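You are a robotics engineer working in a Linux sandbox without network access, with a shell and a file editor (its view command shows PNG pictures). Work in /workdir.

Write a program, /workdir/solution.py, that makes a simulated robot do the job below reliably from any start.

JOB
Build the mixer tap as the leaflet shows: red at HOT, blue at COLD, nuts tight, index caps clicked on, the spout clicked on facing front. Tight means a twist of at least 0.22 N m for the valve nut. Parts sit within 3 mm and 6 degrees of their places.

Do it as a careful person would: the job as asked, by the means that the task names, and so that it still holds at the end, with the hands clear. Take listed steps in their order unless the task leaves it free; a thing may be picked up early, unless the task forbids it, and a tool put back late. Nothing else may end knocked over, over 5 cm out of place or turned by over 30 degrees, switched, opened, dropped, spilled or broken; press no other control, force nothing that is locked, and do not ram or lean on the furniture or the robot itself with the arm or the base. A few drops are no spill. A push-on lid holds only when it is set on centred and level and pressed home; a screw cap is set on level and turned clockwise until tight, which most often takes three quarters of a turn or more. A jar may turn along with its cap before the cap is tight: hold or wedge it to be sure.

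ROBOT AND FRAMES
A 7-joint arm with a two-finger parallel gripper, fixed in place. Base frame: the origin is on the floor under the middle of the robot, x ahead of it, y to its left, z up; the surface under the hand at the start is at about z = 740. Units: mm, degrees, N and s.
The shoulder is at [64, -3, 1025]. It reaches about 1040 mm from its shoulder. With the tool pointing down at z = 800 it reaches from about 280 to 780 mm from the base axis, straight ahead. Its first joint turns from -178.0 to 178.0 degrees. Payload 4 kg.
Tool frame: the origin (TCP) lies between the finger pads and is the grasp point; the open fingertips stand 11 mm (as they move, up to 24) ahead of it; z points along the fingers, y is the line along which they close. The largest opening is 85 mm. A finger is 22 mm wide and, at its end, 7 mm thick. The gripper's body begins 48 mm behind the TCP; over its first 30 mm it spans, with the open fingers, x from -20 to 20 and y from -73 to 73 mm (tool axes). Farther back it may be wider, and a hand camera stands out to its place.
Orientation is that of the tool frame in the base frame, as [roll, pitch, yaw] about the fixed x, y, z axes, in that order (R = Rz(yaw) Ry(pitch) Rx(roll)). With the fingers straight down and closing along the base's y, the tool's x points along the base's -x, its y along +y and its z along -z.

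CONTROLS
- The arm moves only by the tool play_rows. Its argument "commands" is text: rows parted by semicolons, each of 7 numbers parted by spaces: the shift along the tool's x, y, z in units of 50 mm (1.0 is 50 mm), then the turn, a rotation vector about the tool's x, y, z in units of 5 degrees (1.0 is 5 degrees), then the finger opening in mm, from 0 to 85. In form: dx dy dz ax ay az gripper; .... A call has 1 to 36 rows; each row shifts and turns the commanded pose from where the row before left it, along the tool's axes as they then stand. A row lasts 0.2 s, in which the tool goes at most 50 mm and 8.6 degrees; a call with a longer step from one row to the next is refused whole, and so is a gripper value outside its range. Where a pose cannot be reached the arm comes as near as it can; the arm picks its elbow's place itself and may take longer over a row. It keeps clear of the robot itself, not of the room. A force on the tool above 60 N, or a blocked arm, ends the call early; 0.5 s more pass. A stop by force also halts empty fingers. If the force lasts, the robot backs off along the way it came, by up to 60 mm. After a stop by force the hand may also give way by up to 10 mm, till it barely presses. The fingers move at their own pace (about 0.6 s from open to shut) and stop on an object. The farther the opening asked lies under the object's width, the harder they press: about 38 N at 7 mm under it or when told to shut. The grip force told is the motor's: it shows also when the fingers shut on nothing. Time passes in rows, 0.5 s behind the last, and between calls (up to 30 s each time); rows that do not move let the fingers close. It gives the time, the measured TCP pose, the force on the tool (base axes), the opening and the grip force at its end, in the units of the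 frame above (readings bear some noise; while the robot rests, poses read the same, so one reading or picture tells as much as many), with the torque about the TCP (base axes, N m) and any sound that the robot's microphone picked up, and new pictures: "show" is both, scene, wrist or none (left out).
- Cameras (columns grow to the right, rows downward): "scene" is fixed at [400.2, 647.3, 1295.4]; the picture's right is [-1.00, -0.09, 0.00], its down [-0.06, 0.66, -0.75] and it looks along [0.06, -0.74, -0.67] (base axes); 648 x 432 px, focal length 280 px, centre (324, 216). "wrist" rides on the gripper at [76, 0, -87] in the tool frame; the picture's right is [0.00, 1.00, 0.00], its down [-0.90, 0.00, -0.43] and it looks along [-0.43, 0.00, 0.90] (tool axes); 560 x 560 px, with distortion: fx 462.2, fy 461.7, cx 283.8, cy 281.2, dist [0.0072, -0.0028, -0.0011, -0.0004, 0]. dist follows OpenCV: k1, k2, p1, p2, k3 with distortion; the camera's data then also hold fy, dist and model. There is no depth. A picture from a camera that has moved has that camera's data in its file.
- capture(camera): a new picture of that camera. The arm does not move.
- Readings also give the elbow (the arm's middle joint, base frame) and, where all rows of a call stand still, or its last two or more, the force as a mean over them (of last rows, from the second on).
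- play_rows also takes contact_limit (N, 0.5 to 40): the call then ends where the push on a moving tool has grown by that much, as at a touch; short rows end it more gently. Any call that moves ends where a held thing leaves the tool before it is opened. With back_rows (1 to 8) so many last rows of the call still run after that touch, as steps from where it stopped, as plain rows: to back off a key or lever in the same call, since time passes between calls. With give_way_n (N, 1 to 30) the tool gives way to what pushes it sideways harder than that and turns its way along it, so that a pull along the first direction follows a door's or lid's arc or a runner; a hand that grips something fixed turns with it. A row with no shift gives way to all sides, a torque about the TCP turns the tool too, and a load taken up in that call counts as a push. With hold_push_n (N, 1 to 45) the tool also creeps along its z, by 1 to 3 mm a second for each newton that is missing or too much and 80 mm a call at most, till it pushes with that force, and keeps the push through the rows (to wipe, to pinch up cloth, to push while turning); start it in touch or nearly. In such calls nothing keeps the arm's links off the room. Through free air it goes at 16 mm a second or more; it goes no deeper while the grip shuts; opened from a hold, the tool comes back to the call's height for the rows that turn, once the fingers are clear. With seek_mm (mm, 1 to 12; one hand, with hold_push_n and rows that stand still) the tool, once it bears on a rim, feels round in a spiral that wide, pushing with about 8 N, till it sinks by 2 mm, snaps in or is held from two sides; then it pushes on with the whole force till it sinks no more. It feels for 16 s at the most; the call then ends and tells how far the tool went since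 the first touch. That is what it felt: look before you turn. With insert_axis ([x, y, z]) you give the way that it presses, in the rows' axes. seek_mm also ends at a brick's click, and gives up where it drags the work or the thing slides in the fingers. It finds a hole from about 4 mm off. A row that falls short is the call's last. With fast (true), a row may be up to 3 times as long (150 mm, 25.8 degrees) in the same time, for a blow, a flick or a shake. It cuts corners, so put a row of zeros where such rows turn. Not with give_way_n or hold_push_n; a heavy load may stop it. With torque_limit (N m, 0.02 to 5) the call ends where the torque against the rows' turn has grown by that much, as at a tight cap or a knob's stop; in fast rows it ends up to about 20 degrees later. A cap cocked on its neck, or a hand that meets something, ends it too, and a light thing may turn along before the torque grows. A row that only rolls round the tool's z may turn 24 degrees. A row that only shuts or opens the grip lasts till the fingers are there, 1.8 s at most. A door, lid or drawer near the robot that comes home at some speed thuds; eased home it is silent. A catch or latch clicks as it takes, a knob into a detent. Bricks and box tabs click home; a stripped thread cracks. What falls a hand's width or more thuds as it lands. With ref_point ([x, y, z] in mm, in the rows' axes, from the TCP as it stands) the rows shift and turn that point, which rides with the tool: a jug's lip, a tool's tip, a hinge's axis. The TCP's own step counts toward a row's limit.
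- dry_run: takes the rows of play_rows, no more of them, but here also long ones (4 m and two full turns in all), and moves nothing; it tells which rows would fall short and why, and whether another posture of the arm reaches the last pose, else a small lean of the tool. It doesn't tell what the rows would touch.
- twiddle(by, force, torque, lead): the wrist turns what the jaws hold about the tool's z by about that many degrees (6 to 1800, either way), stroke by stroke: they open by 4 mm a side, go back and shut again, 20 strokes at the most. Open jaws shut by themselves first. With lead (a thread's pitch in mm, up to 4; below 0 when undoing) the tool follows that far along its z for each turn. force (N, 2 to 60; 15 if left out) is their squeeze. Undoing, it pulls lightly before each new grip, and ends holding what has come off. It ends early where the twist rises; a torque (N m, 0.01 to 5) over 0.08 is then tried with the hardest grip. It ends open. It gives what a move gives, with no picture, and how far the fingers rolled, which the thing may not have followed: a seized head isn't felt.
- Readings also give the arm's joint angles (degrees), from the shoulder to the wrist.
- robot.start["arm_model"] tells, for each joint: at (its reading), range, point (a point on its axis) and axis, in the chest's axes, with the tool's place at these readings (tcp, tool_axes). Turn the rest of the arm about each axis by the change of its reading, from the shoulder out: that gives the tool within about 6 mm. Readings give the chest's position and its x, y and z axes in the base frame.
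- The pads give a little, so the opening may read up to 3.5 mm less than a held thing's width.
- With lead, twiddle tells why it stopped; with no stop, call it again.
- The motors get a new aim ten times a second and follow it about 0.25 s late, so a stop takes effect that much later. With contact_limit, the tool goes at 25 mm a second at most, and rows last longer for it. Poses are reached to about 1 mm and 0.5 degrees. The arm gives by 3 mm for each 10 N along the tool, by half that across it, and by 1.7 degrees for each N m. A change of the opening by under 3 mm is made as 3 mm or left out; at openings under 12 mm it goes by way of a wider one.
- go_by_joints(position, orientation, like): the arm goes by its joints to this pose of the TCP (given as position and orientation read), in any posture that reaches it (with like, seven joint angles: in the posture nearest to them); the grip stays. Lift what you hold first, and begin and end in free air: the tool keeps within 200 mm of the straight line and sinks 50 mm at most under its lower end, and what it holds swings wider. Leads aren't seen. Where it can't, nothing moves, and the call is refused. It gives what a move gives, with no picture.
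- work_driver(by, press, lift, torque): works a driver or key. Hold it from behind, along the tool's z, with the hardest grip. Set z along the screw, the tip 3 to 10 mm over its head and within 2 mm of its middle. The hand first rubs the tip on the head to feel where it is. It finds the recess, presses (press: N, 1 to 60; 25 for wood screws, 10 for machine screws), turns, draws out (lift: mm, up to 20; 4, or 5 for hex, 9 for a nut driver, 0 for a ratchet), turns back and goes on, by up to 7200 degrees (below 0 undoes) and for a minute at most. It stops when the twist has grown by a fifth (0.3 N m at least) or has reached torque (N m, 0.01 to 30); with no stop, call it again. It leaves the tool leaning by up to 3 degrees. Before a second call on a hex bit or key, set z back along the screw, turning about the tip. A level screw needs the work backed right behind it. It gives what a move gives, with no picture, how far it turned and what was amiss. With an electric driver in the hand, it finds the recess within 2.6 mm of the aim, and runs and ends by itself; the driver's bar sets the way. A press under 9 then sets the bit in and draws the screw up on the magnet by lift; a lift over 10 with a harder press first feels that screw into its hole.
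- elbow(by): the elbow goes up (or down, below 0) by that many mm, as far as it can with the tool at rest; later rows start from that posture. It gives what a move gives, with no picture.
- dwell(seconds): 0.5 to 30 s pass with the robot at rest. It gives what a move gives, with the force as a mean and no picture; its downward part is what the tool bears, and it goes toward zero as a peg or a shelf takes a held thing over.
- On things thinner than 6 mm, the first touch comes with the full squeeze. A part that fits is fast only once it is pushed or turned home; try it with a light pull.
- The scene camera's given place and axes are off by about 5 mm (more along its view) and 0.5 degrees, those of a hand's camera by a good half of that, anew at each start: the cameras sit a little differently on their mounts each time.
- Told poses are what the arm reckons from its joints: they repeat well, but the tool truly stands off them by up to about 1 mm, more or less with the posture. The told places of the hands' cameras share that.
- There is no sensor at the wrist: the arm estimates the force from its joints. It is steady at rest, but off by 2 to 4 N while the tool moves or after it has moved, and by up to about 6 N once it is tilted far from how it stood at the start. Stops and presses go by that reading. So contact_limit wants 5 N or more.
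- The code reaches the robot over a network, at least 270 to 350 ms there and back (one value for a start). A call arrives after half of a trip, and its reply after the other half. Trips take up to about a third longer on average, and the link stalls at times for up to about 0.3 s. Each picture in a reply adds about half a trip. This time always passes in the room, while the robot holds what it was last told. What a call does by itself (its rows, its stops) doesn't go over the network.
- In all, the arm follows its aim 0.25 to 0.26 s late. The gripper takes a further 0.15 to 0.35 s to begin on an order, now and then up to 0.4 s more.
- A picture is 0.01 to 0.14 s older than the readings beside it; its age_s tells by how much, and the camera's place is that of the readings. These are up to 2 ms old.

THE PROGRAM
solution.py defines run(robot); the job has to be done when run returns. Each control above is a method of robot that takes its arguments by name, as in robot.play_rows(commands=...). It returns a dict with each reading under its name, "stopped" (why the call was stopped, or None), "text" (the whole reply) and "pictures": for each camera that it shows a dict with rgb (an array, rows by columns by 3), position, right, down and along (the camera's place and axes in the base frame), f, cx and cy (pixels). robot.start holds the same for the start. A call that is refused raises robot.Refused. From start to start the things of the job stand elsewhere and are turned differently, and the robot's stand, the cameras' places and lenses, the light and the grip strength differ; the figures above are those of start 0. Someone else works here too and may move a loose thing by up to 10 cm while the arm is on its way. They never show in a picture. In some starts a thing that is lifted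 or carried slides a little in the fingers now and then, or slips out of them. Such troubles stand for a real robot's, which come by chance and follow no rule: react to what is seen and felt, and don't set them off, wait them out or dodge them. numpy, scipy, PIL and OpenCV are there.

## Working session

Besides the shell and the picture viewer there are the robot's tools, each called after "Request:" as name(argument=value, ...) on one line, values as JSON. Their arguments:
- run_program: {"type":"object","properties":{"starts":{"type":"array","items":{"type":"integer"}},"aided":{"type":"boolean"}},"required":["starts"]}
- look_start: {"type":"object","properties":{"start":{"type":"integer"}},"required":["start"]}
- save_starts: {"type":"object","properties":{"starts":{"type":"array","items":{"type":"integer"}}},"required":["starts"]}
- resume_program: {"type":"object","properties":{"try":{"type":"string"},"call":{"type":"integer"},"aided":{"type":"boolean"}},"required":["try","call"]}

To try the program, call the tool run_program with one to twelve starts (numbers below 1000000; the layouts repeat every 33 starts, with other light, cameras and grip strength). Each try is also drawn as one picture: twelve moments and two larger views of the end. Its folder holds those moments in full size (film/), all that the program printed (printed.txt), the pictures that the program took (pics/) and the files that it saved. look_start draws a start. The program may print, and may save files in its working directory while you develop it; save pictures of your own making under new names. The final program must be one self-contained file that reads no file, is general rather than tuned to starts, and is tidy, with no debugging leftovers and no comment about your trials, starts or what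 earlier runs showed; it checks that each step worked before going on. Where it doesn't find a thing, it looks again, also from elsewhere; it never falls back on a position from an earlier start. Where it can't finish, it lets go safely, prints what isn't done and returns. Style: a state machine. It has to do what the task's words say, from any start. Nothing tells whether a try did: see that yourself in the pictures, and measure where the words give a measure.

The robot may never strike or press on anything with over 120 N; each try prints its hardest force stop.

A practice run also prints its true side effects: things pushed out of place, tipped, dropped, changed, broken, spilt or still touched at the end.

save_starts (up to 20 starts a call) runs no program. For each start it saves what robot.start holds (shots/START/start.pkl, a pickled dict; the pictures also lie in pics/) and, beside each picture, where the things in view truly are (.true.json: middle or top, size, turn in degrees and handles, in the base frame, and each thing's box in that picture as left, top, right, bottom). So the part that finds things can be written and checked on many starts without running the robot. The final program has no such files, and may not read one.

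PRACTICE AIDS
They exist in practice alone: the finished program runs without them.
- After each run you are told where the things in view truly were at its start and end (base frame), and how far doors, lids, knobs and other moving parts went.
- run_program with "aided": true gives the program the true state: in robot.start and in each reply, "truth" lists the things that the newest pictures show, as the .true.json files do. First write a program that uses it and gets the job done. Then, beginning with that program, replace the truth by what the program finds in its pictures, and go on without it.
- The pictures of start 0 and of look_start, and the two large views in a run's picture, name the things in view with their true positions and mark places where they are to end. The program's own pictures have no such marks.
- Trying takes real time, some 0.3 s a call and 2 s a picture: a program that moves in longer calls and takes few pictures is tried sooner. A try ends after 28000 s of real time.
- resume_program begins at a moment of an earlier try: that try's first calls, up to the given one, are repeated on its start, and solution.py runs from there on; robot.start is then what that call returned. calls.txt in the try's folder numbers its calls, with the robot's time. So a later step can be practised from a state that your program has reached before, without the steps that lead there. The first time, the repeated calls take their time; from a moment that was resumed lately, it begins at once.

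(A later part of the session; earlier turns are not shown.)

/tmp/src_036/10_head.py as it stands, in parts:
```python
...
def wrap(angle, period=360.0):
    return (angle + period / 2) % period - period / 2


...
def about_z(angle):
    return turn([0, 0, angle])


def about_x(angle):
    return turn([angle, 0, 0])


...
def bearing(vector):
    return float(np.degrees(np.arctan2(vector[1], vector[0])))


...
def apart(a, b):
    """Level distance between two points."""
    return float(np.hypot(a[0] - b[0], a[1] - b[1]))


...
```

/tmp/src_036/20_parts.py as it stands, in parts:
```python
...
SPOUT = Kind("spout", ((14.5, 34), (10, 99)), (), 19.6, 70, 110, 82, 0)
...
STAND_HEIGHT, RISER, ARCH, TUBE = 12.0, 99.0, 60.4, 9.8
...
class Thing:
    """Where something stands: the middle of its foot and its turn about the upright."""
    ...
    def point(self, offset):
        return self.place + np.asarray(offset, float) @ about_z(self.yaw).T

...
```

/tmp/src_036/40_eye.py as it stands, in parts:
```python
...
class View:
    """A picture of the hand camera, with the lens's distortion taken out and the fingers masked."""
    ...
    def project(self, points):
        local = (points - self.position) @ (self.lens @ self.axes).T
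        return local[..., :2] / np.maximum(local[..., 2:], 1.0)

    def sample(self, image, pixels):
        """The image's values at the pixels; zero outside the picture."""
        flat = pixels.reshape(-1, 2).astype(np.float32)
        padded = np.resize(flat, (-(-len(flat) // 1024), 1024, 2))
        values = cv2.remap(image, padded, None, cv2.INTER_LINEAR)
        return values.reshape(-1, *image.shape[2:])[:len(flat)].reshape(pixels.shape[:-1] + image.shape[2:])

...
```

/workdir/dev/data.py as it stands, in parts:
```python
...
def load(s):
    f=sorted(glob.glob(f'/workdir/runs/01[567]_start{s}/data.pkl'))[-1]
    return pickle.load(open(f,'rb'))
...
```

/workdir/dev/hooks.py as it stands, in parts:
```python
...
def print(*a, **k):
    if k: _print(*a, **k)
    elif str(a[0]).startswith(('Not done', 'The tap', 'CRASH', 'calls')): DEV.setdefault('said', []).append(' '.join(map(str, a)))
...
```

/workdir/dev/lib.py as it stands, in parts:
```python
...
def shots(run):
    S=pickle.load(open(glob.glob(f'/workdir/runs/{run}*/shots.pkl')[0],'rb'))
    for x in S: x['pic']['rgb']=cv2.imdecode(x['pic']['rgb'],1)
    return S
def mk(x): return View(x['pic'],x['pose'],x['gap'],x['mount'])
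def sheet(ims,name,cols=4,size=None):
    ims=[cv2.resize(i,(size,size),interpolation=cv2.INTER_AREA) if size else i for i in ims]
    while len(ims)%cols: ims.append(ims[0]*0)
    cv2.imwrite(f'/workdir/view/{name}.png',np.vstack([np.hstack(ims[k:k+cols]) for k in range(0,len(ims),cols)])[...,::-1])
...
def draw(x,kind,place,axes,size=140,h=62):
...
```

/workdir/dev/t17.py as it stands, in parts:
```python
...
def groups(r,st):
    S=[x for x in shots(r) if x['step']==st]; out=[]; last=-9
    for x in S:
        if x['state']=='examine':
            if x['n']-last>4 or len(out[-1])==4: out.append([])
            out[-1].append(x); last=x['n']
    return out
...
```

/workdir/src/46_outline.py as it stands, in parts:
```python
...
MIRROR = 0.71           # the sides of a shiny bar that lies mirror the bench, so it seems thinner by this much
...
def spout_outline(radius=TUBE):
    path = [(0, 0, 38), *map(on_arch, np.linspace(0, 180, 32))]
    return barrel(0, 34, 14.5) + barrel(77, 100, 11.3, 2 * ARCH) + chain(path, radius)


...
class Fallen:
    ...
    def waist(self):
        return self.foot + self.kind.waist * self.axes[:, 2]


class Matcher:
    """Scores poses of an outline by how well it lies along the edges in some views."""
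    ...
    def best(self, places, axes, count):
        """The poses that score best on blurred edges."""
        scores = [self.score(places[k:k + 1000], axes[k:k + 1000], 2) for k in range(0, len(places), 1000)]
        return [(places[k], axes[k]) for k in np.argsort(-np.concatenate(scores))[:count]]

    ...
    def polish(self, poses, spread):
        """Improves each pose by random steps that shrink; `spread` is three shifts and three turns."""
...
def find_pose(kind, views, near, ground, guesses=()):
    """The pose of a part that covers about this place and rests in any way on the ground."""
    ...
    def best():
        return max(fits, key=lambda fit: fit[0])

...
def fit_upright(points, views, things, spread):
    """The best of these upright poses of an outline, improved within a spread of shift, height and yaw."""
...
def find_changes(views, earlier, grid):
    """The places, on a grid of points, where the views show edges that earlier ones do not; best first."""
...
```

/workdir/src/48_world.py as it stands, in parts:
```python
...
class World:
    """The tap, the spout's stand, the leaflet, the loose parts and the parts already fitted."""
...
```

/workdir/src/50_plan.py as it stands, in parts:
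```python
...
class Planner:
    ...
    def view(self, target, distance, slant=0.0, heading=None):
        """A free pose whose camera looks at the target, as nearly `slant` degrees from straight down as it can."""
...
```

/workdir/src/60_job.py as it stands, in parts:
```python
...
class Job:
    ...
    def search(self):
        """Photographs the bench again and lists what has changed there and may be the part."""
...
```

```bash
cd /workdir; grep -n "COUNT_SETBACK" runs/039_start177/log.txt | head -30; L=$(grep -n "INJECT spout" runs/039_start177/log.txt | cut -d: -f1); sed -n "$L,+75p" runs/039_start177/log.txt | grep -v "#" | cut -c1-330
```

```text
639:COUNT_SETBACK spout middle it was let go
688:COUNT_SETBACK spout middle it is nowhere to be seen
754:COUNT_SETBACK spout middle it is nowhere to be seen
802:COUNT_SETBACK spout middle it is nowhere to be seen
850:COUNT_SETBACK spout middle it is nowhere to be seen
916:COUNT_SETBACK spout middle it is nowhere to be seen
964:COUNT_SETBACK spout middle it is nowhere to be seen
1012:COUNT_SETBACK spout middle it is nowhere to be seen
1078:COUNT_SETBACK spout middle it is nowhere to be seen
1126:COUNT_SETBACK spout middle it is nowhere to be seen
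1174:COUNT_SETBACK spout middle it is nowhere to be seen
1240:COUNT_SETBACK spout middle it is nowhere to be seen
1288:COUNT_SETBACK spout middle it is nowhere to be seen
1336:COUNT_SETBACK spout middle it is nowhere to be seen
1402:COUNT_SETBACK spout middle it is nowhere to be seen
1450:COUNT_SETBACK spout middle it is nowhere to be seen
1498:COUNT_SETBACK spout middle it is nowhere to be seen
1573:COUNT_SETBACK spout middle it cannot be fitted from where it lies, at a tilt of 51 degrees
1606:COUNT_SETBACK spout middle it cannot be fitted from where it lies, at a tilt of 92 degrees
INJECT spout [608.4, -40.4, 832.9]
SETBACK spout middle it was let go
      TRUE swan neck spout [633.0, -18.0, 788.0] yaw -159.0 tilt 48 [696.0, 880.0]
COUNT_SETBACK spout middle it was let go
WITHDRAW spout middle
SEARCH spout middle
EXAMINE spout middle
   suspects []
SETBACK spout middle it is nowhere to be seen
COUNT_SETBACK spout middle it is nowhere to be seen
WITHDRAW spout middle
SEARCH spout middle
```

```bash
cd /workdir; cat dev/lib.py; cat dev/t24.py | head -50
```

```text
import sys,glob,pickle,time
exec(''.join(open(f).read() for f in sorted(glob.glob('/workdir/src/[1-5]*.py'))))
def shots(run):
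    S=pickle.load(open(glob.glob(f'/workdir/runs/{run}*/shots.pkl')[0],'rb'))
    for x in S: x['pic']['rgb']=cv2.imdecode(x['pic']['rgb'],1)
    return S
def mk(x): return View(x['pic'],x['pose'],x['gap'],x['mount'])
def sheet(ims,name,cols=4,size=None):
    ims=[cv2.resize(i,(size,size),interpolation=cv2.INTER_AREA) if size else i for i in ims]
    while len(ims)%cols: ims.append(ims[0]*0)
    cv2.imwrite(f'/workdir/view/{name}.png',np.vstack([np.hstack(ims[k:k+cols]) for k in range(0,len(ims),cols)])[...,::-1])
KINDS={k.name:k for k in SMALL_KINDS+[SPOUT]}
def cases(runs=('023_start76','023_start78','023_start83','023_start84','023_start85','023_start86','023_start87')):
    out=[]
    for r in runs:
        last=None
        for x in shots(r):
            if isinstance(x['state'],tuple):
                if last!=x['state']: out.append(dict(run=r,kind=KINDS[x['state'][1]],t=x['state'][2],shots=[]))
                last=x['state']; out[-1]['shots'].append(x)
    return out
def draw(x,kind,place,axes,size=140,h=62):
    v=mk(x); T=np.array(outline(kind),float); eye=(v.position-place)@axes; rays=T[:,:3]-eye
    P=T[:,:3]+T[:,13:14]*unit(np.cross(T[:,3:6],rays)); vis=np.maximum(T[:,6:9]@unit(eye),T[:,9:12]@unit(eye))>T[:,12]
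    px=v.project(P@axes.T+place); c=px.mean(0)
    if kind is SPOUT: h=170
    k=size/(2*h); im=cv2.warpAffine(x['pic']['rgb'],np.array([[k,0,size/2-k*c[0]],[0,k,size/2-k*c[1]]]),(size,size),flags=cv2.INTER_CUBIC)
    for q in ((px-c)*k+size/2)[vis&(T[:,14]==0)]: cv2.circle(im,tuple(np.round(q*16).astype(int).tolist()),10,(0,255,0),-1,cv2.LINE_AA,4)
    return im
exec(open('/workdir/dev/lib.py').read()); exec(open('/workdir/dev/spoutcases.py').read())
import inspect
C=spout_cases(); print(len(C))
for i,c in enumerate(C):
    if len(sys.argv)>2 and i%2!=int(sys.argv[2]): continue
    w=case_world(c); V=case_views(c); t=c['truth']; t0=time.time()
    p=find_pose(SPOUT,V,c['near'],*([w.ground] if hasattr(w,'ground') else []))
    e=p.foot+p.axes@[0,59,86]-t['centre']
    print(i,c['run'],len(V),'local',w.tap.local(np.array(t['centre'])).round(),'tilt %.0f/%.0f'%(t['tilt'],p.tilt),'err',e.round(),'S %.2f'%p.score,'%.0fs'%(time.time()-t0),'BAD' if np.abs(e).max()>4 or abs(t['tilt']-p.tilt)>4 else '',flush=True)
```

```bash
cd /workdir; cat src/40_eye.py | sed -n 1,110p
```

```text
# ---------------------------------------------------------------- pictures

EDGE_FLOOR = 0.035      # a change of log brightness per mm below which an edge counts for little


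class View:
    """A picture of the hand camera, with the lens's distortion taken out and the fingers masked."""

    def __init__(self, picture, pose, gap, mount):
        self.lens = np.array([[picture["f"], 0, picture["cx"]],
                              [0, picture.get("fy", picture["f"]), picture["cy"]], [0, 0, 1]])
        rgb = np.asarray(picture["rgb"], np.float32)
        self.size = rgb.shape[1::-1]
        maps = cv2.initUndistortRectifyMap(self.lens, np.array(picture.get("dist", [0.0] * 5), float),
                                           None, self.lens, self.size, cv2.CV_32FC1)
        rgb = cv2.remap(rgb, *maps, cv2.INTER_CUBIC, borderMode=cv2.BORDER_REPLICATE)
        self.light = np.log(cv2.GaussianBlur(np.maximum(rgb, 0), (0, 0), 0.7) + 20)
        u, _, v = np.linalg.svd(np.array([picture[k] for k in ("right", "down", "along")], float))
        self.told = np.array(picture["position"], float), u @ v
        self.remount(mount)
        self.clear = np.zeros(rgb.shape[:2], np.uint8)
        self.clear[3:-3, 3:-3] = 1
        spheres = hand_spheres(gap)
        for side in (-1, 1):
            finger = spheres[(side * spheres[:, 1] > 0) & (spheres[:, 2] > -52)]
            corners = finger[:, None, :3] + finger[:, None, 3:] * np.vstack([np.eye(3), -np.eye(3)])
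            self.hide(corners.reshape(-1, 3) @ pose[1].T + pose[0], 27)

    def remount(self, mount):
        """Corrects the told camera pose by a shift and a turn in the camera's own axes."""
        self.position = self.told[0] + mount[:3] @ self.told[1]
        self.axes = turn(mount[3:]) @ self.told[1]

    def project(self, points):
        local = (points - self.position) @ (self.lens @ self.axes).T
        return local[..., :2] / np.maximum(local[..., 2:], 1.0)

    def sample(self, image, pixels):
        """The image's values at the pixels; zero outside the picture."""
        flat = pixels.reshape(-1, 2).astype(np.float32)
        padded = np.resize(flat, (-(-len(flat) // 1024), 1024, 2))
        values = cv2.remap(image, padded, None, cv2.INTER_LINEAR)
        return values.reshape(-1, *image.shape[2:])[:len(flat)].reshape(pixels.shape[:-1] + image.shape[2:])

    def hide(self, points, margin=7):
        """Masks the outline of a convex body."""
        hull = cv2.convexHull(np.clip(self.project(points), -3000, 3000).round().astype(np.int32))
        cv2.fillConvexPoly(self.clear, hull, 0)
        cv2.polylines(self.clear, [hull], True, 0, margin)

    def middle(self):
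        """The point of the bench in the middle of the picture."""
        return self.position + self.axes[2] * (BENCH - self.position[2]) / self.axes[2, 2]

    def level(self, image, centre, half):
        """The image on the level plane through `centre`: a square of 1 mm cells, x along its rows."""
        corner = centre - [half, half, 0] - self.position
        to_picture = self.lens @ self.axes @ np.column_stack([[1, 0, 0], [0, 1, 0], corner])
        return cv2.warpPerspective(image, to_picture, (2 * half + 1,) * 2,
                                   flags=cv2.INTER_LINEAR | cv2.WARP_INVERSE_MAP)


def edge_field(light, clear, floor):
    """Edge directions as cosine and sine of the doubled angle, weighted up to 1 whatever their contrast."""
    dx, dy = (cv2.Sobel(light, cv2.CV_32F, *order, scale=1 / 8) for order in ((1, 0), (0, 1)))
    xx, yy, xy = (cv2.transform(a * b, np.ones((1, 3))) for a, b in ((dx, dx), (dy, dy), (dx, dy)))
    strongest = cv2.dilate(xx + yy, np.ones((5, 5), np.uint8))
    weight = clear / (np.sqrt((xx + yy) * strongest) + floor ** 2)
    return (xx - yy) * weight, 2 * xy * weight


class Patch:
    """A square of the bench in one view. It scores where level circles lie, whatever their contrast."""

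    def __init__(self, view, centre, half):
        self.view, self.centre, self.half = view, at_height(centre, BENCH), int(half)
        pixels_per_mm = view.lens[0, 0] / np.linalg.norm(self.centre - view.position)
        self.light = cv2.GaussianBlur(view.light, (0, 0), max(0.3, 0.45 * (pixels_per_mm - 1)))
        self.levels = {}

    def at(self, offset):
        """Edges, colours and the unmasked cells on a shifted level."""
        key = tuple(np.round(offset, 1))
        if key not in self.levels:
            light = self.view.level(self.light, self.centre + offset, self.half)
            clear = self.view.level(self.view.clear, self.centre + offset, self.half)
            clear = cv2.erode(clear, np.ones((3, 3), np.uint8))
            self.levels[key] = *edge_field(light, clear, EDGE_FLOOR), light, clear
        return self.levels[key]

    @staticmethod
    def ring(inner, outer):
        """Weights that sum to 1 over a ring, and the angle of each cell."""
        n = int(outer + 2)
        y, x = np.mgrid[-n:n + 1, -n:n + 1]
        weight = np.clip(np.minimum(np.hypot(x, y) - inner, outer - np.hypot(x, y)) + 1, 0, 1)
        return weight / weight.sum(), np.arctan2(y, x)

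    @staticmethod
    def match(image, kernel):
        return cv2.filter2D(image.astype(np.float32), -1, kernel, borderType=cv2.BORDER_CONSTANT)

    def rim(self, offset, radius):
        cosine, sine = self.at(offset)[:2]
        weight, angle = self.ring(radius, radius)
        return self.match(cosine, weight * np.cos(2 * angle)) + self.match(sine, weight * np.sin(2 * angle))

    def rims(self, rims, yaw=0.0):
```

```bash
cd /workdir; export OMP_NUM_THREADS=1 OPENBLAS_NUM_THREADS=1; cat > dev/t30.py <<'E'
exec(open('/workdir/dev/lib.py').read())
S=shots('039_start218')
xs=S[102:104]; V=[mk(x) for x in xs]
tap=Thing(*xs[0]['tap']); place=tap.point([0,0,82])
for name,o in (('full',spout_outline()),('mirror',spout_outline(MIRROR*TUBE))):
    seen=fit_upright(o,V,[Thing(place,yaw) for yaw in range(0,360,3)],(0.7,1.5,2))
    print(name,seen.place,seen.yaw,seen.score,place,tap.yaw)
sheet([draw(x,SPOUT,seen.place,about_z(seen.yaw),560) for x in xs],'a',2)
E
python dev/t30.py
```

```text
full [596.17879769 171.2644892  825.04948039] 66.08630174508303 0.03505803 [598.84123433 170.4292473  820.98101605] -0.0322166277729281
mirror [593.52370593 168.7637538  824.22057696] 64.58526619483527 0.055289697 [598.84123433 170.4292473  820.98101605] -0.0322166277729281
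```

View /workdir/view/a.png

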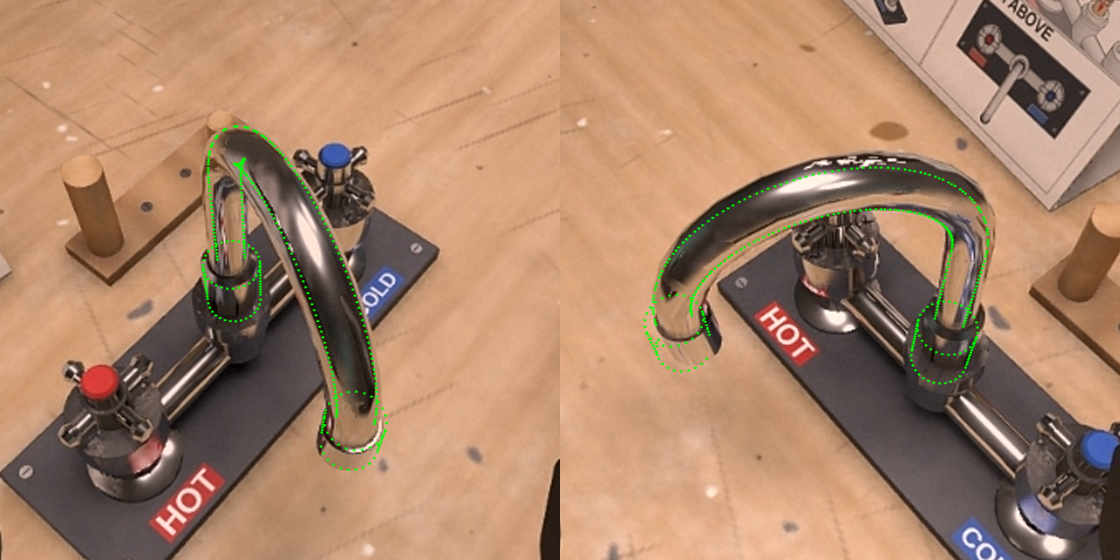

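```bash
cd /workdir; export OMP_NUM_THREADS=1 OPENBLAS_NUM_THREADS=1; cat > dev/t31.py <<'E'
exec(open('/workdir/dev/lib.py').read())
import os
cases_=[]
if not os.path.exists('/tmp/cs.pkl'):
    for d in sorted(glob.glob('/workdir/runs/03[5-9]*')):
        if not os.path.exists(d+'/shots.pkl'): continue
        S=pickle.load(open(d+'/shots.pkl','rb'))
        xs=[x for x in S if x['state']=='check_spout']
        for x in xs: x['pic']['rgb']=cv2.imdecode(x['pic']['rgb'],1)
        for k in range(0,len(xs)-1,2): cases_.append((os.path.basename(d),k,xs[k:k+2]))
    pickle.dump(cases_,open('/tmp/cs.pkl','wb'))
C=pickle.load(open('/tmp/cs.pkl','rb')); print(len(C))
def fit(points,views,things,spread):
    matcher = Matcher(points, views)
    poses = matcher.best(*map(np.array, zip(*((thing.place, about_z(thing.yaw)) for thing in things))), 4)
    score, (place, axes) = max(matcher.polish(poses, spread), key=lambda fit: fit[0])
    return score,place,axes
for i,(r,k,xs) in enumerate(C):
    if i%2!=int(sys.argv[1]): continue
    V=[mk(x) for x in xs]; tap=Thing(*xs[0]['tap']); place=tap.point([0,0,82])
    t=[t for x in xs for t in (x['truth'] or []) if 'spout' in t['name'] and 'neck' in t['name']]
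    s='%s %d '%(r,k)+(('true yaw %.0f tilt %.0f |'%(wrap(t[0]['yaw']+180),t[0]['tilt'])) if t else '')
    for o,sp in ((spout_outline(),[.7,.7,1.5,0,0,2]),(spout_outline(),[.7,.7,1.5,1,1,2]),(spout_outline(MIRROR*TUBE),[.7,.7,1.5,1,1,2])):
        sc,p,a=fit(o,V,[Thing(place,yaw) for yaw in range(0,360,3)],sp)
        s+='  %.3f y%.1f t%.1f'%(sc,bearing(a[:,0]),np.degrees(np.arccos(min(a[2,2],1))))
    print(s,flush=True)
E
python dev/t31.py 9 ; (python dev/t31.py 0 > /tmp/a0 & python dev/t31.py 1 > /tmp/a1; wait); sort /tmp/a0 /tmp/a1
```

```text
57
036_start160 0   0.077 y89.7 t0.0  0.140 y89.6 t2.4  0.128 y89.9 t2.5
036_start160 2   0.134 y89.8 t0.0  0.134 y89.7 t0.1  0.124 y90.1 t1.1
036_start161 0   0.073 y88.8 t0.0  0.132 y88.9 t2.2  0.112 y88.5 t2.2
036_start161 2   0.124 y90.1 t0.0  0.129 y90.1 t0.3  0.101 y90.1 t1.5
036_start162 0   0.085 y105.2 t0.0  0.146 y105.7 t2.9  0.124 y104.6 t3.2
036_start162 2   0.144 y90.6 t0.0  0.145 y90.7 t0.1  0.115 y91.1 t1.5
036_start163 0   0.052 y86.7 t0.0  0.128 y87.0 t2.4  0.098 y87.1 t2.2
036_start163 2   0.133 y89.7 t0.0  0.135 y89.8 t0.1  0.130 y90.5 t1.4
036_start164 0   0.054 y-0.9 t0.0  0.086 y-0.6 t2.2  0.074 y-0.9 t2.8
036_start164 2   0.079 y-0.2 t0.0  0.086 y0.0 t0.8  0.082 y-0.1 t0.9
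036_start165 0   0.088 y90.1 t0.0  0.134 y90.1 t2.6  0.102 y90.4 t1.9
036_start165 2   0.144 y90.2 t0.0  0.144 y90.2 t0.1  0.127 y90.9 t1.2
036_start166 0   0.077 y89.2 t0.0  0.131 y89.4 t2.3  0.102 y89.4 t1.2
036_start166 2   0.138 y90.0 t0.0  0.139 y90.1 t0.1  0.112 y90.0 t1.0
036_start167 0   0.068 y88.8 t0.0  0.130 y88.9 t2.2  0.086 y88.7 t1.7
036_start167 2   0.133 y90.2 t0.0  0.135 y90.2 t0.3  0.114 y91.0 t1.7
036_start168 0   0.079 y89.4 t0.0  0.135 y89.5 t2.2  0.098 y89.2 t1.8
036_start168 2   0.125 y90.1 t0.0  0.128 y90.1 t0.3  0.116 y91.0 t1.8
036_start169 0   0.090 y89.7 t0.0  0.162 y89.6 t2.5  0.134 y89.8 t2.2
036_start169 2   0.166 y89.5 t0.0  0.167 y89.4 t0.2  0.135 y89.9 t1.4
036_start170 0   0.066 y89.0 t0.0  0.108 y89.2 t2.2  0.107 y88.5 t2.3
036_start170 2   0.124 y90.0 t0.0  0.129 y90.0 t0.3  0.111 y89.3 t1.5
036_start171 0   0.061 y1.3 t0.0  0.129 y1.0 t2.3  0.127 y0.8 t1.7
036_start171 2   0.140 y0.2 t0.0  0.142 y0.2 t0.3  0.130 y0.2 t1.1
037_start130 0 true yaw 89 tilt 3 |  0.057 y88.8 t0.0  0.098 y88.9 t1.9  0.096 y88.8 t2.5
037_start130 2 true yaw 90 tilt 0 |  0.121 y89.6 t0.0  0.121 y89.5 t0.1  0.105 y90.6 t1.5
037_start172 0 true yaw 77 tilt 3 |  0.071 y77.3 t0.0  0.118 y77.6 t2.2  0.118 y77.4 t1.6
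037_start172 2 true yaw 90 tilt 0 |  0.139 y90.4 t0.0  0.143 y90.4 t0.3  0.119 y90.0 t1.3
037_start173 0 true yaw 97 tilt 3 |  0.064 y96.7 t0.0  0.124 y96.0 t2.5  0.096 y96.1 t2.5
037_start173 2 true yaw 90 tilt 0 |  0.132 y89.9 t0.0  0.132 y89.9 t0.1  0.117 y90.3 t1.5
037_start174 0 true yaw 102 tilt 3 |  0.052 y102.8 t0.0  0.090 y102.3 t2.4  0.102 y102.4 t1.9
037_start174 2 true yaw 91 tilt 0 |  0.104 y90.3 t0.0  0.107 y90.3 t0.3  0.099 y91.0 t1.3
037_start175 0 true yaw 100 tilt 3 |  0.077 y99.8 t0.0  0.113 y99.7 t2.8  0.119 y98.7 t2.7
037_start175 2 true yaw 90 tilt 0 |  0.126 y89.8 t0.0  0.127 y89.9 t0.2  0.122 y90.3 t1.1
038_start176 0 true yaw 83 tilt 3 |  0.072 y83.6 t0.0  0.131 y83.6 t2.7  0.115 y83.5 t2.7
038_start176 2 true yaw 90 tilt 0 |  0.148 y89.6 t0.0  0.149 y89.6 t0.2  0.123 y90.4 t1.2
038_start179 0 true yaw 97 tilt 3 |  0.076 y96.3 t0.0  0.137 y97.0 t2.6  0.133 y97.3 t1.8
038_start179 2 true yaw 91 tilt 0 |  0.142 y90.8 t0.0  0.143 y90.8 t0.1  0.127 y91.2 t0.9
038_start180 0 true yaw 96 tilt 3 |  0.083 y95.8 t0.0  0.149 y95.6 t2.7  0.109 y95.5 t2.2
038_start180 2 true yaw 90 tilt 0 |  0.157 y90.1 t0.0  0.158 y90.2 t0.2  0.121 y90.8 t1.8
038_start181 0 true yaw 91 tilt 3 |  0.078 y90.5 t0.0  0.132 y90.4 t2.4  0.105 y90.5 t2.3
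038_start181 2 true yaw 91 tilt 0 |  0.146 y90.7 t0.0  0.147 y90.6 t0.2  0.122 y91.3 t1.4
038_start182 0 true yaw 88 tilt 3 |  0.073 y88.4 t0.0  0.140 y88.4 t2.2  0.109 y88.0 t2.3
038_start182 2 true yaw 90 tilt 0 |  0.138 y89.8 t0.0  0.142 y89.8 t0.3  0.095 y89.9 t1.2
038_start183 0 true yaw 98 tilt 3 |  0.077 y97.4 t0.0  0.120 y97.8 t2.5  0.095 y98.3 t1.8
038_start183 2 true yaw 92 tilt 0 |  0.132 y91.4 t0.0  0.133 y91.4 t0.1  0.111 y91.9 t1.3
039_start177 0 true yaw 55 tilt 3 |  0.078 y54.9 t0.0  0.132 y54.9 t2.8  0.111 y54.4 t2.7
039_start177 2 true yaw 90 tilt 0 |  0.135 y90.1 t0.0  0.137 y90.1 t0.2  0.121 y90.8 t1.8
039_start178 0 true yaw 68 tilt 3 |  0.068 y68.2 t0.0  0.116 y67.9 t2.5  0.079 y67.7 t1.6
039_start178 2 true yaw 90 tilt 0 |  0.152 y89.5 t0.0  0.152 y89.6 t0.1  0.109 y89.8 t1.3
039_start185 0 true yaw 59 tilt 3 |  0.093 y59.1 t0.0  0.143 y59.5 t2.4  0.114 y58.5 t2.0
039_start185 2 true yaw 90 tilt 0 |  0.118 y89.7 t0.0  0.117 y89.7 t0.1  0.124 y90.4 t1.3
039_start197 0 true yaw 34 tilt 3 |  0.094 y33.7 t0.0  0.113 y33.3 t1.6  0.109 y32.9 t3.5
039_start197 2 true yaw 0 tilt 0 |  0.124 y-0.3 t0.0  0.124 y-0.2 t0.1  0.124 y0.7 t1.4
039_start211 0 true yaw 53 tilt 3 |  0.079 y52.4 t0.0  0.128 y52.6 t2.8  0.102 y52.4 t2.3
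039_start211 2 true yaw 91 tilt 0 |  0.144 y91.1 t0.0  0.146 y91.1 t0.2  0.113 y90.8 t1.2
039_start218 0 true yaw 65 tilt 3 |  0.035 y66.1 t0.0  0.049 y66.4 t2.4  0.076 y65.4 t2.5
57
57
```

```bash
cd /workdir; export OMP_NUM_THREADS=1 OPENBLAS_NUM_THREADS=1; sed -n 1500,1612p runs/039_start177/log.txt | grep -v "#" | cut -c1-250; cat > dev/t32.py <<'E'
exec(open('/workdir/dev/lib.py').read())
S=shots('039_start177')
xs=[x for x in S if x['state']=='examine' and x['step']==12]
print(len(xs)); sheet([x['pic']['rgb'] for x in xs[:4]],'a',4,350)
E
python dev/t32.py; cat dev/spoutcases.py
```

```text
SEARCH spout middle
EXAMINE spout middle
   suspects [([671.8, -56.1, 802.3], 57, 0.02)]
COUNT_SETBACK spout middle it cannot be fitted from where it lies, at a tilt of 51 degrees
PICK_UP spout middle
   fallen [671.2, -58.6, 814.1] axis [0.4, 0.66, 0.63] S 0.08
SET_DOWN spout middle
   hold lean -63 [80.1, 0.0, 56.1] [-90]
WITHDRAW spout middle
EXAMINE spout middle
   suspects [([540.5, -200.7, 754.9], 90, 0.0)]
      TRUE swan neck spout [520.0, -255.0, 752.0] yaw 168.0 tilt 92 [735.0, 770.0]
COUNT_SETBACK spout middle it cannot be fitted from where it lies, at a tilt of 92 degrees
PICK_UP spout middle
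   fallen [542.1, -200.4, 752.6] axis [-0.91, 0.42, -0.03] S 0.20
8
import re,os
def spout_cases():
    f='/workdir/dev/spoutcases.pkl'
    if os.path.exists(f): return pickle.load(open(f,'rb'))
    out=[]
    for log in sorted(glob.glob('/workdir/runs/0[23]*/log.txt')):
        T=open(log).read()
        if 'EXAMINE spout middle' not in T: continue
        run=log.split('/')[-2]
        try: S=pickle.load(open(log.replace('log.txt','shots.pkl'),'rb'))
        except Exception: continue
        m=re.search(r'GRASP spout middle part (\[.*?\]) yaw (\S+)',T)
        L=T.split('\n'); seen=[]
        for i,l in enumerate(L):
            if l.startswith('EXAMINE spout middle'):
                sus=eval(L[i+1].split('suspects')[1]) if 'suspects' in L[i+1] else []
                ids=[]
                for k in L[i+2:]:
                    if k[:1].isupper() and not k.startswith('REF'): break
                    c=re.search(r'capture (\d+)',k)
                    if c: ids.append(int(c.group(1)))
                if not ids or not sus: continue
                t=[t for k in ids for t in (S[k]['truth'] or []) if 'swan' in t['name']]
                if not t or any(np.linalg.norm(np.subtract(t[0]['centre'],c))<3 for c in seen) or apart(t[0]['centre'],sus[0][0])>120: continue
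                seen.append(t[0]['centre'])
                out.append(dict(run=run,shots=[S[k] for k in ids],truth=t[0],near=np.array(sus[0][0]),stand=(eval(m.group(1)),float(m.group(2))),tap=S[ids[0]]['tap']))
    pickle.dump(out,open(f,'wb')); return out
def case_world(c):
    w=World(); w.tap=Thing(*c['tap']); w.stand=Thing(np.array(c['stand'][0]),c['stand'][1],SPOUT)
    w.fitted=[w.seated(k,st) for k,st in STEPS[:12]]
    return w
def case_views(c):
    for x in c['shots']:
        if x['pic']['rgb'].ndim!=3: x['pic']['rgb']=cv2.imdecode(x['pic']['rgb'],1)
    return [mk(x) for x in c['shots']]
```

View /workdir/view/a.png

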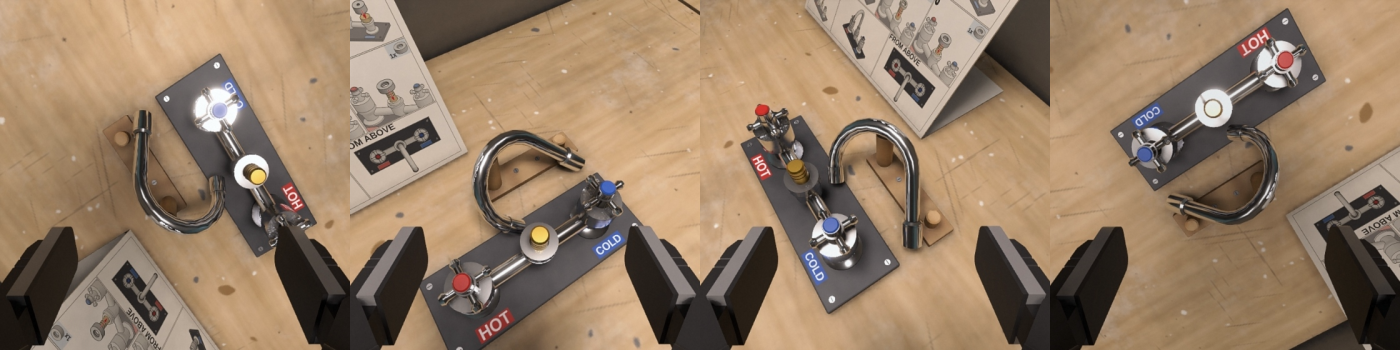

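```bash
cd /workdir; export OMP_NUM_THREADS=1 OPENBLAS_NUM_THREADS=1; cat > dev/t33.py <<'E'
exec(open('/workdir/dev/lib.py').read())
import re
S=shots('039_start177'); T=open('/workdir/runs/039_start177/log.txt').read()
m=re.search(r'GRASP spout middle part (\[.*?\]) yaw (\S+)',T)
w=World(); w.tap=Thing(*S[-1]['tap']); w.stand=Thing(np.array(eval(m.group(1))),float(m.group(2)),SPOUT)
mount=S[-1]['mount']
first=[x for x in S if x['state']=='survey']
L=T.split('\n'); groups=[]
for i,l in enumerate(L):
    if l.startswith('SEARCH spout'):
        ids=[]
        for k in L[i+1:]:
            if k[:1].isupper() and not k.startswith('REF'): break
            c=re.search(r'capture (\d+)',k)
            if c: ids.append(int(c.group(1)))
        groups.append(ids)
n=len(groups[0])-1
pickle.dump(dict(tap=(w.tap.place,w.tap.yaw),stand=(w.stand.place,w.stand.yaw),first=first[:n],groups=[[S[i] for i in g[1:1+n]] for g in groups[:4]],close=[x for x in S if x['state']=='examine' and x['step']==12][:4],mount=mount),open('/tmp/c177.pkl','wb'))
print(n,len(first))
E
python dev/t33.py; cat > dev/t34.py <<'E'
exec(open('/workdir/dev/lib.py').read())
D=pickle.load(open('/tmp/c177.pkl','rb')); w=World(); w.tap=Thing(*D['tap']); w.stand=Thing(*D['stand'],SPOUT)
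mk2=lambda x: View(x['pic'],x['pose'],x['gap'],D['mount'])
first=[mk2(x) for x in D['first']]
grid = w.tap.point([[(x, y, 10) for x in range(-400, 421, 3)] for y in range(-860, 861, 3)])
V=[mk2(x) for x in D['close']]
for g in D['groups'][:2]:
    views=[mk2(x) for x in g]
    for place in find_changes(views,first,grid)[:6]:
        seeing = [view for view in views if view.sample(view.clear, view.project(place))]
        nearest = sorted(seeing, key=lambda view: apart(view.position, place))[:3]
        t0=time.time(); p=find_pose(SPOUT,nearest,place,w.ground); q=find_pose(SPOUT,V,place,w.ground)
        print(place.round(),'far S %.3f tilt %.0f'%(p.score,p.tilt),p.waist.round(),' close S %.3f tilt %.0f'%(q.score,q.tilt),q.waist.round(),q.axes[2].round(2),'%.0fs'%(time.time()-t0),flush=True)
    print()
E
python dev/t34.py
```

```text
18 19
[ 636. -103.  750.] far S 0.007 tilt 62 [680. -55. 794.]  close S 0.075 tilt 49 [671. -59. 811.] [-0.68 -0.33  0.66] 18s
[594.  26. 750.] far S 0.004 tilt 95 [705. -28. 762.]  close S 0.075 tilt 49 [671. -59. 811.] [-0.68 -0.33  0.66] 19s
[720. -16. 750.] far S -0.016 tilt 95 [701. -28. 766.]  close S -0.011 tilt 91 [682. -58. 779.] [-0.99 -0.13 -0.01] 17s
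[564. 122. 750.] far S -0.076 tilt 89 [628.  53. 803.]  close S -0.071 tilt 91 [465. 190. 849.] [-0.79 -0.61 -0.02] 17s
[558. -64. 750.] far S 0.007 tilt 116 [703. -26. 803.]  close S 0.003 tilt 70 [658. -66. 812.] [-0.94 -0.11  0.34] 17s
[534.  32. 750.] far S -0.006 tilt 82 [657. -70. 802.]  close S 0.023 tilt 67 [669. -59. 815.] [-0.89 -0.23  0.39] 17s

[ 636. -106.  750.] far S 0.004 tilt 61 [680. -54. 794.]  close S 0.077 tilt 49 [671. -59. 811.] [-0.69 -0.32  0.66] 17s
[594.  26. 750.] far S 0.003 tilt 92 [702. -26. 768.]  close S 0.075 tilt 49 [671. -59. 811.] [-0.68 -0.33  0.66] 16s
[720. -16. 750.] far S -0.014 tilt 94 [705. -27. 764.]  close S -0.011 tilt 91 [682. -58. 779.] [-0.99 -0.13 -0.01] 17s
[561. 122. 750.] far S -0.068 tilt 102 [651.  41. 808.]  close S -0.049 tilt 74 [381. 143. 840.] [ 0.95 -0.17  0.27] 18s
[558. -64. 750.] far S 0.002 tilt 115 [703. -27. 803.]  close S 0.003 tilt 70 [658. -66. 812.] [-0.94 -0.11  0.34] 18s
[534.  35. 750.] far S -0.005 tilt 95 [640.  50. 763.]  close S 0.019 tilt 66 [672. -58. 808.] [-0.9  -0.17  0.41] 18s
```

```bash
cd /workdir; export OMP_NUM_THREADS=1 OPENBLAS_NUM_THREADS=1; cat > dev/t35.py <<'E'
exec(open('/workdir/dev/lib.py').read())
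C=pickle.load(open('/tmp/cs.pkl','rb'))
def fit(points,views,place,yaws,spread,sags):
    matcher = Matcher(points, views)
    axes=np.array([about_z(y)@about_x(-s) for y in yaws for s in sags])
    poses = matcher.best(np.tile(place,(len(axes),1)),axes, 4)
    score, (place, axes) = max(matcher.polish(poses, spread), key=lambda fit: fit[0])
    return score,place,axes
for i,(r,k,xs) in enumerate(C):
    if i%2!=int(sys.argv[1]) or (k and i%3): continue
    V=[mk(x) for x in xs]; tap=Thing(*xs[0]['tap']); place=tap.point([0,0,82])
    s='%s %d '%(r,k)
    for o in (spout_outline(),spout_outline()+spout_outline(MIRROR*TUBE)):
        sc,p,a=fit(o,V,place,range(0,360,3),[1,1,1.5,.6,.6,2],(0,3)); y=bearing(a[:,0])
        s+='  %.3f y%.1f t%.1f'%(sc,y,np.degrees(np.arccos(min(a[2,2],1))))+str((p-place).round(1))
        sc,p,a=fit(o,V,place,y+np.arange(45,315,3),[1,1,1.5,.6,.6,2],(0,3))
        s+=' neg %.3f |'%sc
    print(s,flush=True)
E
(python dev/t35.py 0 > /tmp/a0 & python dev/t35.py 1 > /tmp/a1; wait); sort /tmp/a0 /tmp/a1
```

```text
036_start160 0   0.140 y89.5 t2.4[0.6 0.3 1.6] neg -0.053 |  0.104 y89.6 t2.5[0.6 0.2 2. ] neg -0.045 |
036_start161 0   0.132 y88.9 t2.2[0.5 0.4 1.6] neg -0.035 |  0.083 y88.8 t2.2[0.4 0.4 2. ] neg -0.046 |
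036_start161 2   0.129 y90.1 t0.4[-0.   0.3  0.4] neg -0.022 |  0.089 y90.2 t0.2[-0.1  0.4  1.1] neg -0.037 |
036_start162 0   0.146 y105.7 t2.9[0.3 0.5 0.8] neg -0.049 |  0.113 y105.8 t2.8[0.3 0.4 0.9] neg -0.046 |
036_start163 0   0.128 y87.0 t2.4[ 0.5 -0.5  0.6] neg -0.036 |  0.083 y87.5 t2.5[ 0.1 -0.6  1.9] neg -0.053 |
036_start164 0   0.086 y-0.6 t2.3[-2.  -1.3  0.7] neg -0.054 |  0.061 y-1.2 t2.9[-1.9 -0.9  2.1] neg -0.067 |
036_start164 2   0.084 y-0.1 t0.3[-1.6  0.1 -0.6] neg -0.048 |  0.071 y-0.1 t0.8[-2.  -0.7  1. ] neg -0.057 |
036_start165 0   0.135 y90.2 t2.6[1.  0.  0.2] neg -0.039 |  0.090 y89.7 t2.5[0.6 0.1 0.6] neg -0.050 |
036_start166 0   0.132 y89.4 t2.3[0.3 0.2 0.2] neg -0.038 |  0.089 y89.6 t2.6[0.5 0.4 0.8] neg -0.048 |
036_start167 0   0.130 y88.9 t2.2[0.4 0.3 0.9] neg -0.037 |  0.080 y88.9 t2.3[0.3 0.4 1.1] neg -0.051 |
036_start167 2   0.135 y90.2 t0.3[-0.1  0.1 -0.2] neg -0.031 |  0.094 y90.0 t0.5[-0.5  0.1  0.8] neg -0.040 |
036_start168 0   0.135 y89.5 t2.3[-0.  -0.4  0.8] neg -0.054 |  0.082 y90.0 t2.2[-0.4 -0.4  1.8] neg -0.066 |
036_start169 0   0.162 y89.6 t2.5[0.8 0.5 1.5] neg -0.026 |  0.117 y89.6 t2.5[0.8 0.6 1.6] neg -0.040 |
036_start170 0   0.109 y89.2 t2.2[0.4 0.7 2.3] neg -0.041 |  0.063 y89.1 t2.1[0.2 0.4 2.4] neg -0.040 |
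036_start170 2   0.129 y90.0 t0.4[-0.2  0.1  0.4] neg -0.020 |  0.086 y90.0 t0.3[-0.   0.   0.9] neg -0.036 |
036_start171 0   0.129 y1.0 t2.3[ 1.  -0.3  1.6] neg -0.026 |  0.091 y1.3 t2.4[0.7 0.1 2.9] neg -0.041 |
037_start130 0   0.098 y88.9 t1.8[-0.1 -0.4  1.3] neg -0.031 |  0.066 y88.0 t2.2[-0.2 -0.2  3.1] neg -0.051 |
037_start172 0   0.118 y77.5 t2.2[ 0.2 -0.3  1. ] neg -0.025 |  0.095 y77.4 t2.3[0.2 0.1 1.8] neg -0.035 |
037_start172 2   0.144 y90.4 t0.3[ 0.2 -0.2 -0.3] neg -0.018 |  0.102 y90.5 t0.2[0.1 0.  0.2] neg -0.033 |
037_start173 0   0.125 y96.1 t2.4[0.2 0.9 1.5] neg -0.052 |  0.091 y96.1 t2.5[0.3 0.7 1.8] neg -0.064 |
037_start174 0   0.095 y102.1 t2.7[-0.1 -0.4  1.8] neg -0.061 |  0.068 y102.3 t2.0[-0.2 -0.5  0.5] neg -0.065 |
037_start175 0   0.114 y99.3 t2.9[ 0.6 -0.9  0.5] neg -0.073 |  0.084 y99.0 t2.9[-0.4  0.2  2.3] neg -0.072 |
037_start175 2   0.127 y89.9 t0.2[-0.  -0.7 -1.4] neg -0.041 |  0.092 y89.8 t0.1[-0.4 -0.4 -0.3] neg -0.056 |
038_start176 0   0.132 y83.6 t2.8[ 0.9 -0.1  0.6] neg -0.054 |  0.100 y83.7 t2.7[ 0.7 -0.2  0.7] neg -0.052 |
038_start179 0   0.137 y97.0 t2.7[-0.1  0.3  2.1] neg -0.051 |  0.109 y97.1 t2.5[0.  0.1 1.9] neg -0.051 |
038_start180 0   0.149 y95.6 t2.8[ 0.8 -0.   0.9] neg -0.044 |  0.097 y95.3 t2.8[ 0.7 -0.1  1. ] neg -0.047 |
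038_start180 2   0.158 y90.1 t0.1[ 0.5 -0.2 -0.5] neg -0.026 |  0.106 y90.2 t0.1[ 0.5 -0.1 -0.3] neg -0.041 |
038_start181 0   0.132 y90.6 t2.4[0.6 0.5 0.2] neg -0.046 |  0.085 y90.2 t2.4[0.2 0.4 0.8] neg -0.059 |
038_start182 0   0.141 y88.4 t2.2[0.3 0.2 1. ] neg -0.031 |  0.091 y88.4 t2.2[0.2 0.3 1.2] neg -0.048 |
038_start183 0   0.123 y97.8 t2.7[ 0.4 -0.1  1.6] neg -0.068 |  0.087 y97.8 t2.7[ 0.4 -0.1  1.9] neg -0.066 |
038_start183 2   0.132 y91.4 t0.2[ 0.1 -0.5 -0. ] neg -0.031 |  0.097 y91.2 t0.2[-0.2 -0.1  0.7] neg -0.046 |
039_start177 0   0.133 y54.9 t2.8[ 0.3 -0.4 -0.3] neg -0.048 |  0.100 y55.2 t2.8[ 0.3 -0.5 -0.3] neg -0.046 |
039_start178 0   0.116 y68.0 t2.6[ 0.7 -0.3  0.5] neg -0.053 |  0.081 y67.8 t2.6[ 0.7 -0.2  0.3] neg -0.055 |
039_start185 0   0.144 y59.4 t2.4[ 0.3 -0.5  0.7] neg -0.043 |  0.108 y59.0 t2.0[ 0.  -0.3  1.9] neg -0.045 |
039_start185 2   0.117 y89.7 t0.1[ 0.1 -0.2  0.1] neg -0.034 |  0.091 y89.3 t0.7[-0.7  0.5  1.7] neg -0.043 |
039_start197 0   0.139 y33.3 t2.7[ 0.2 -0.2 -0.3] neg -0.037 |  0.100 y33.5 t3.0[ 0.6 -0.4  0.3] neg -0.046 |
039_start211 0   0.128 y52.6 t2.9[ 0.5 -0.2  0.9] neg -0.048 |  0.093 y52.7 t2.6[0.1 0.  0.6] neg -0.054 |
039_start218 0   0.047 y66.0 t1.1[-3.8 -1.9  4.1] neg -0.057 |  0.045 y64.4 t1.2[-2.8 -1.9  3.6] neg -0.065 |
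```

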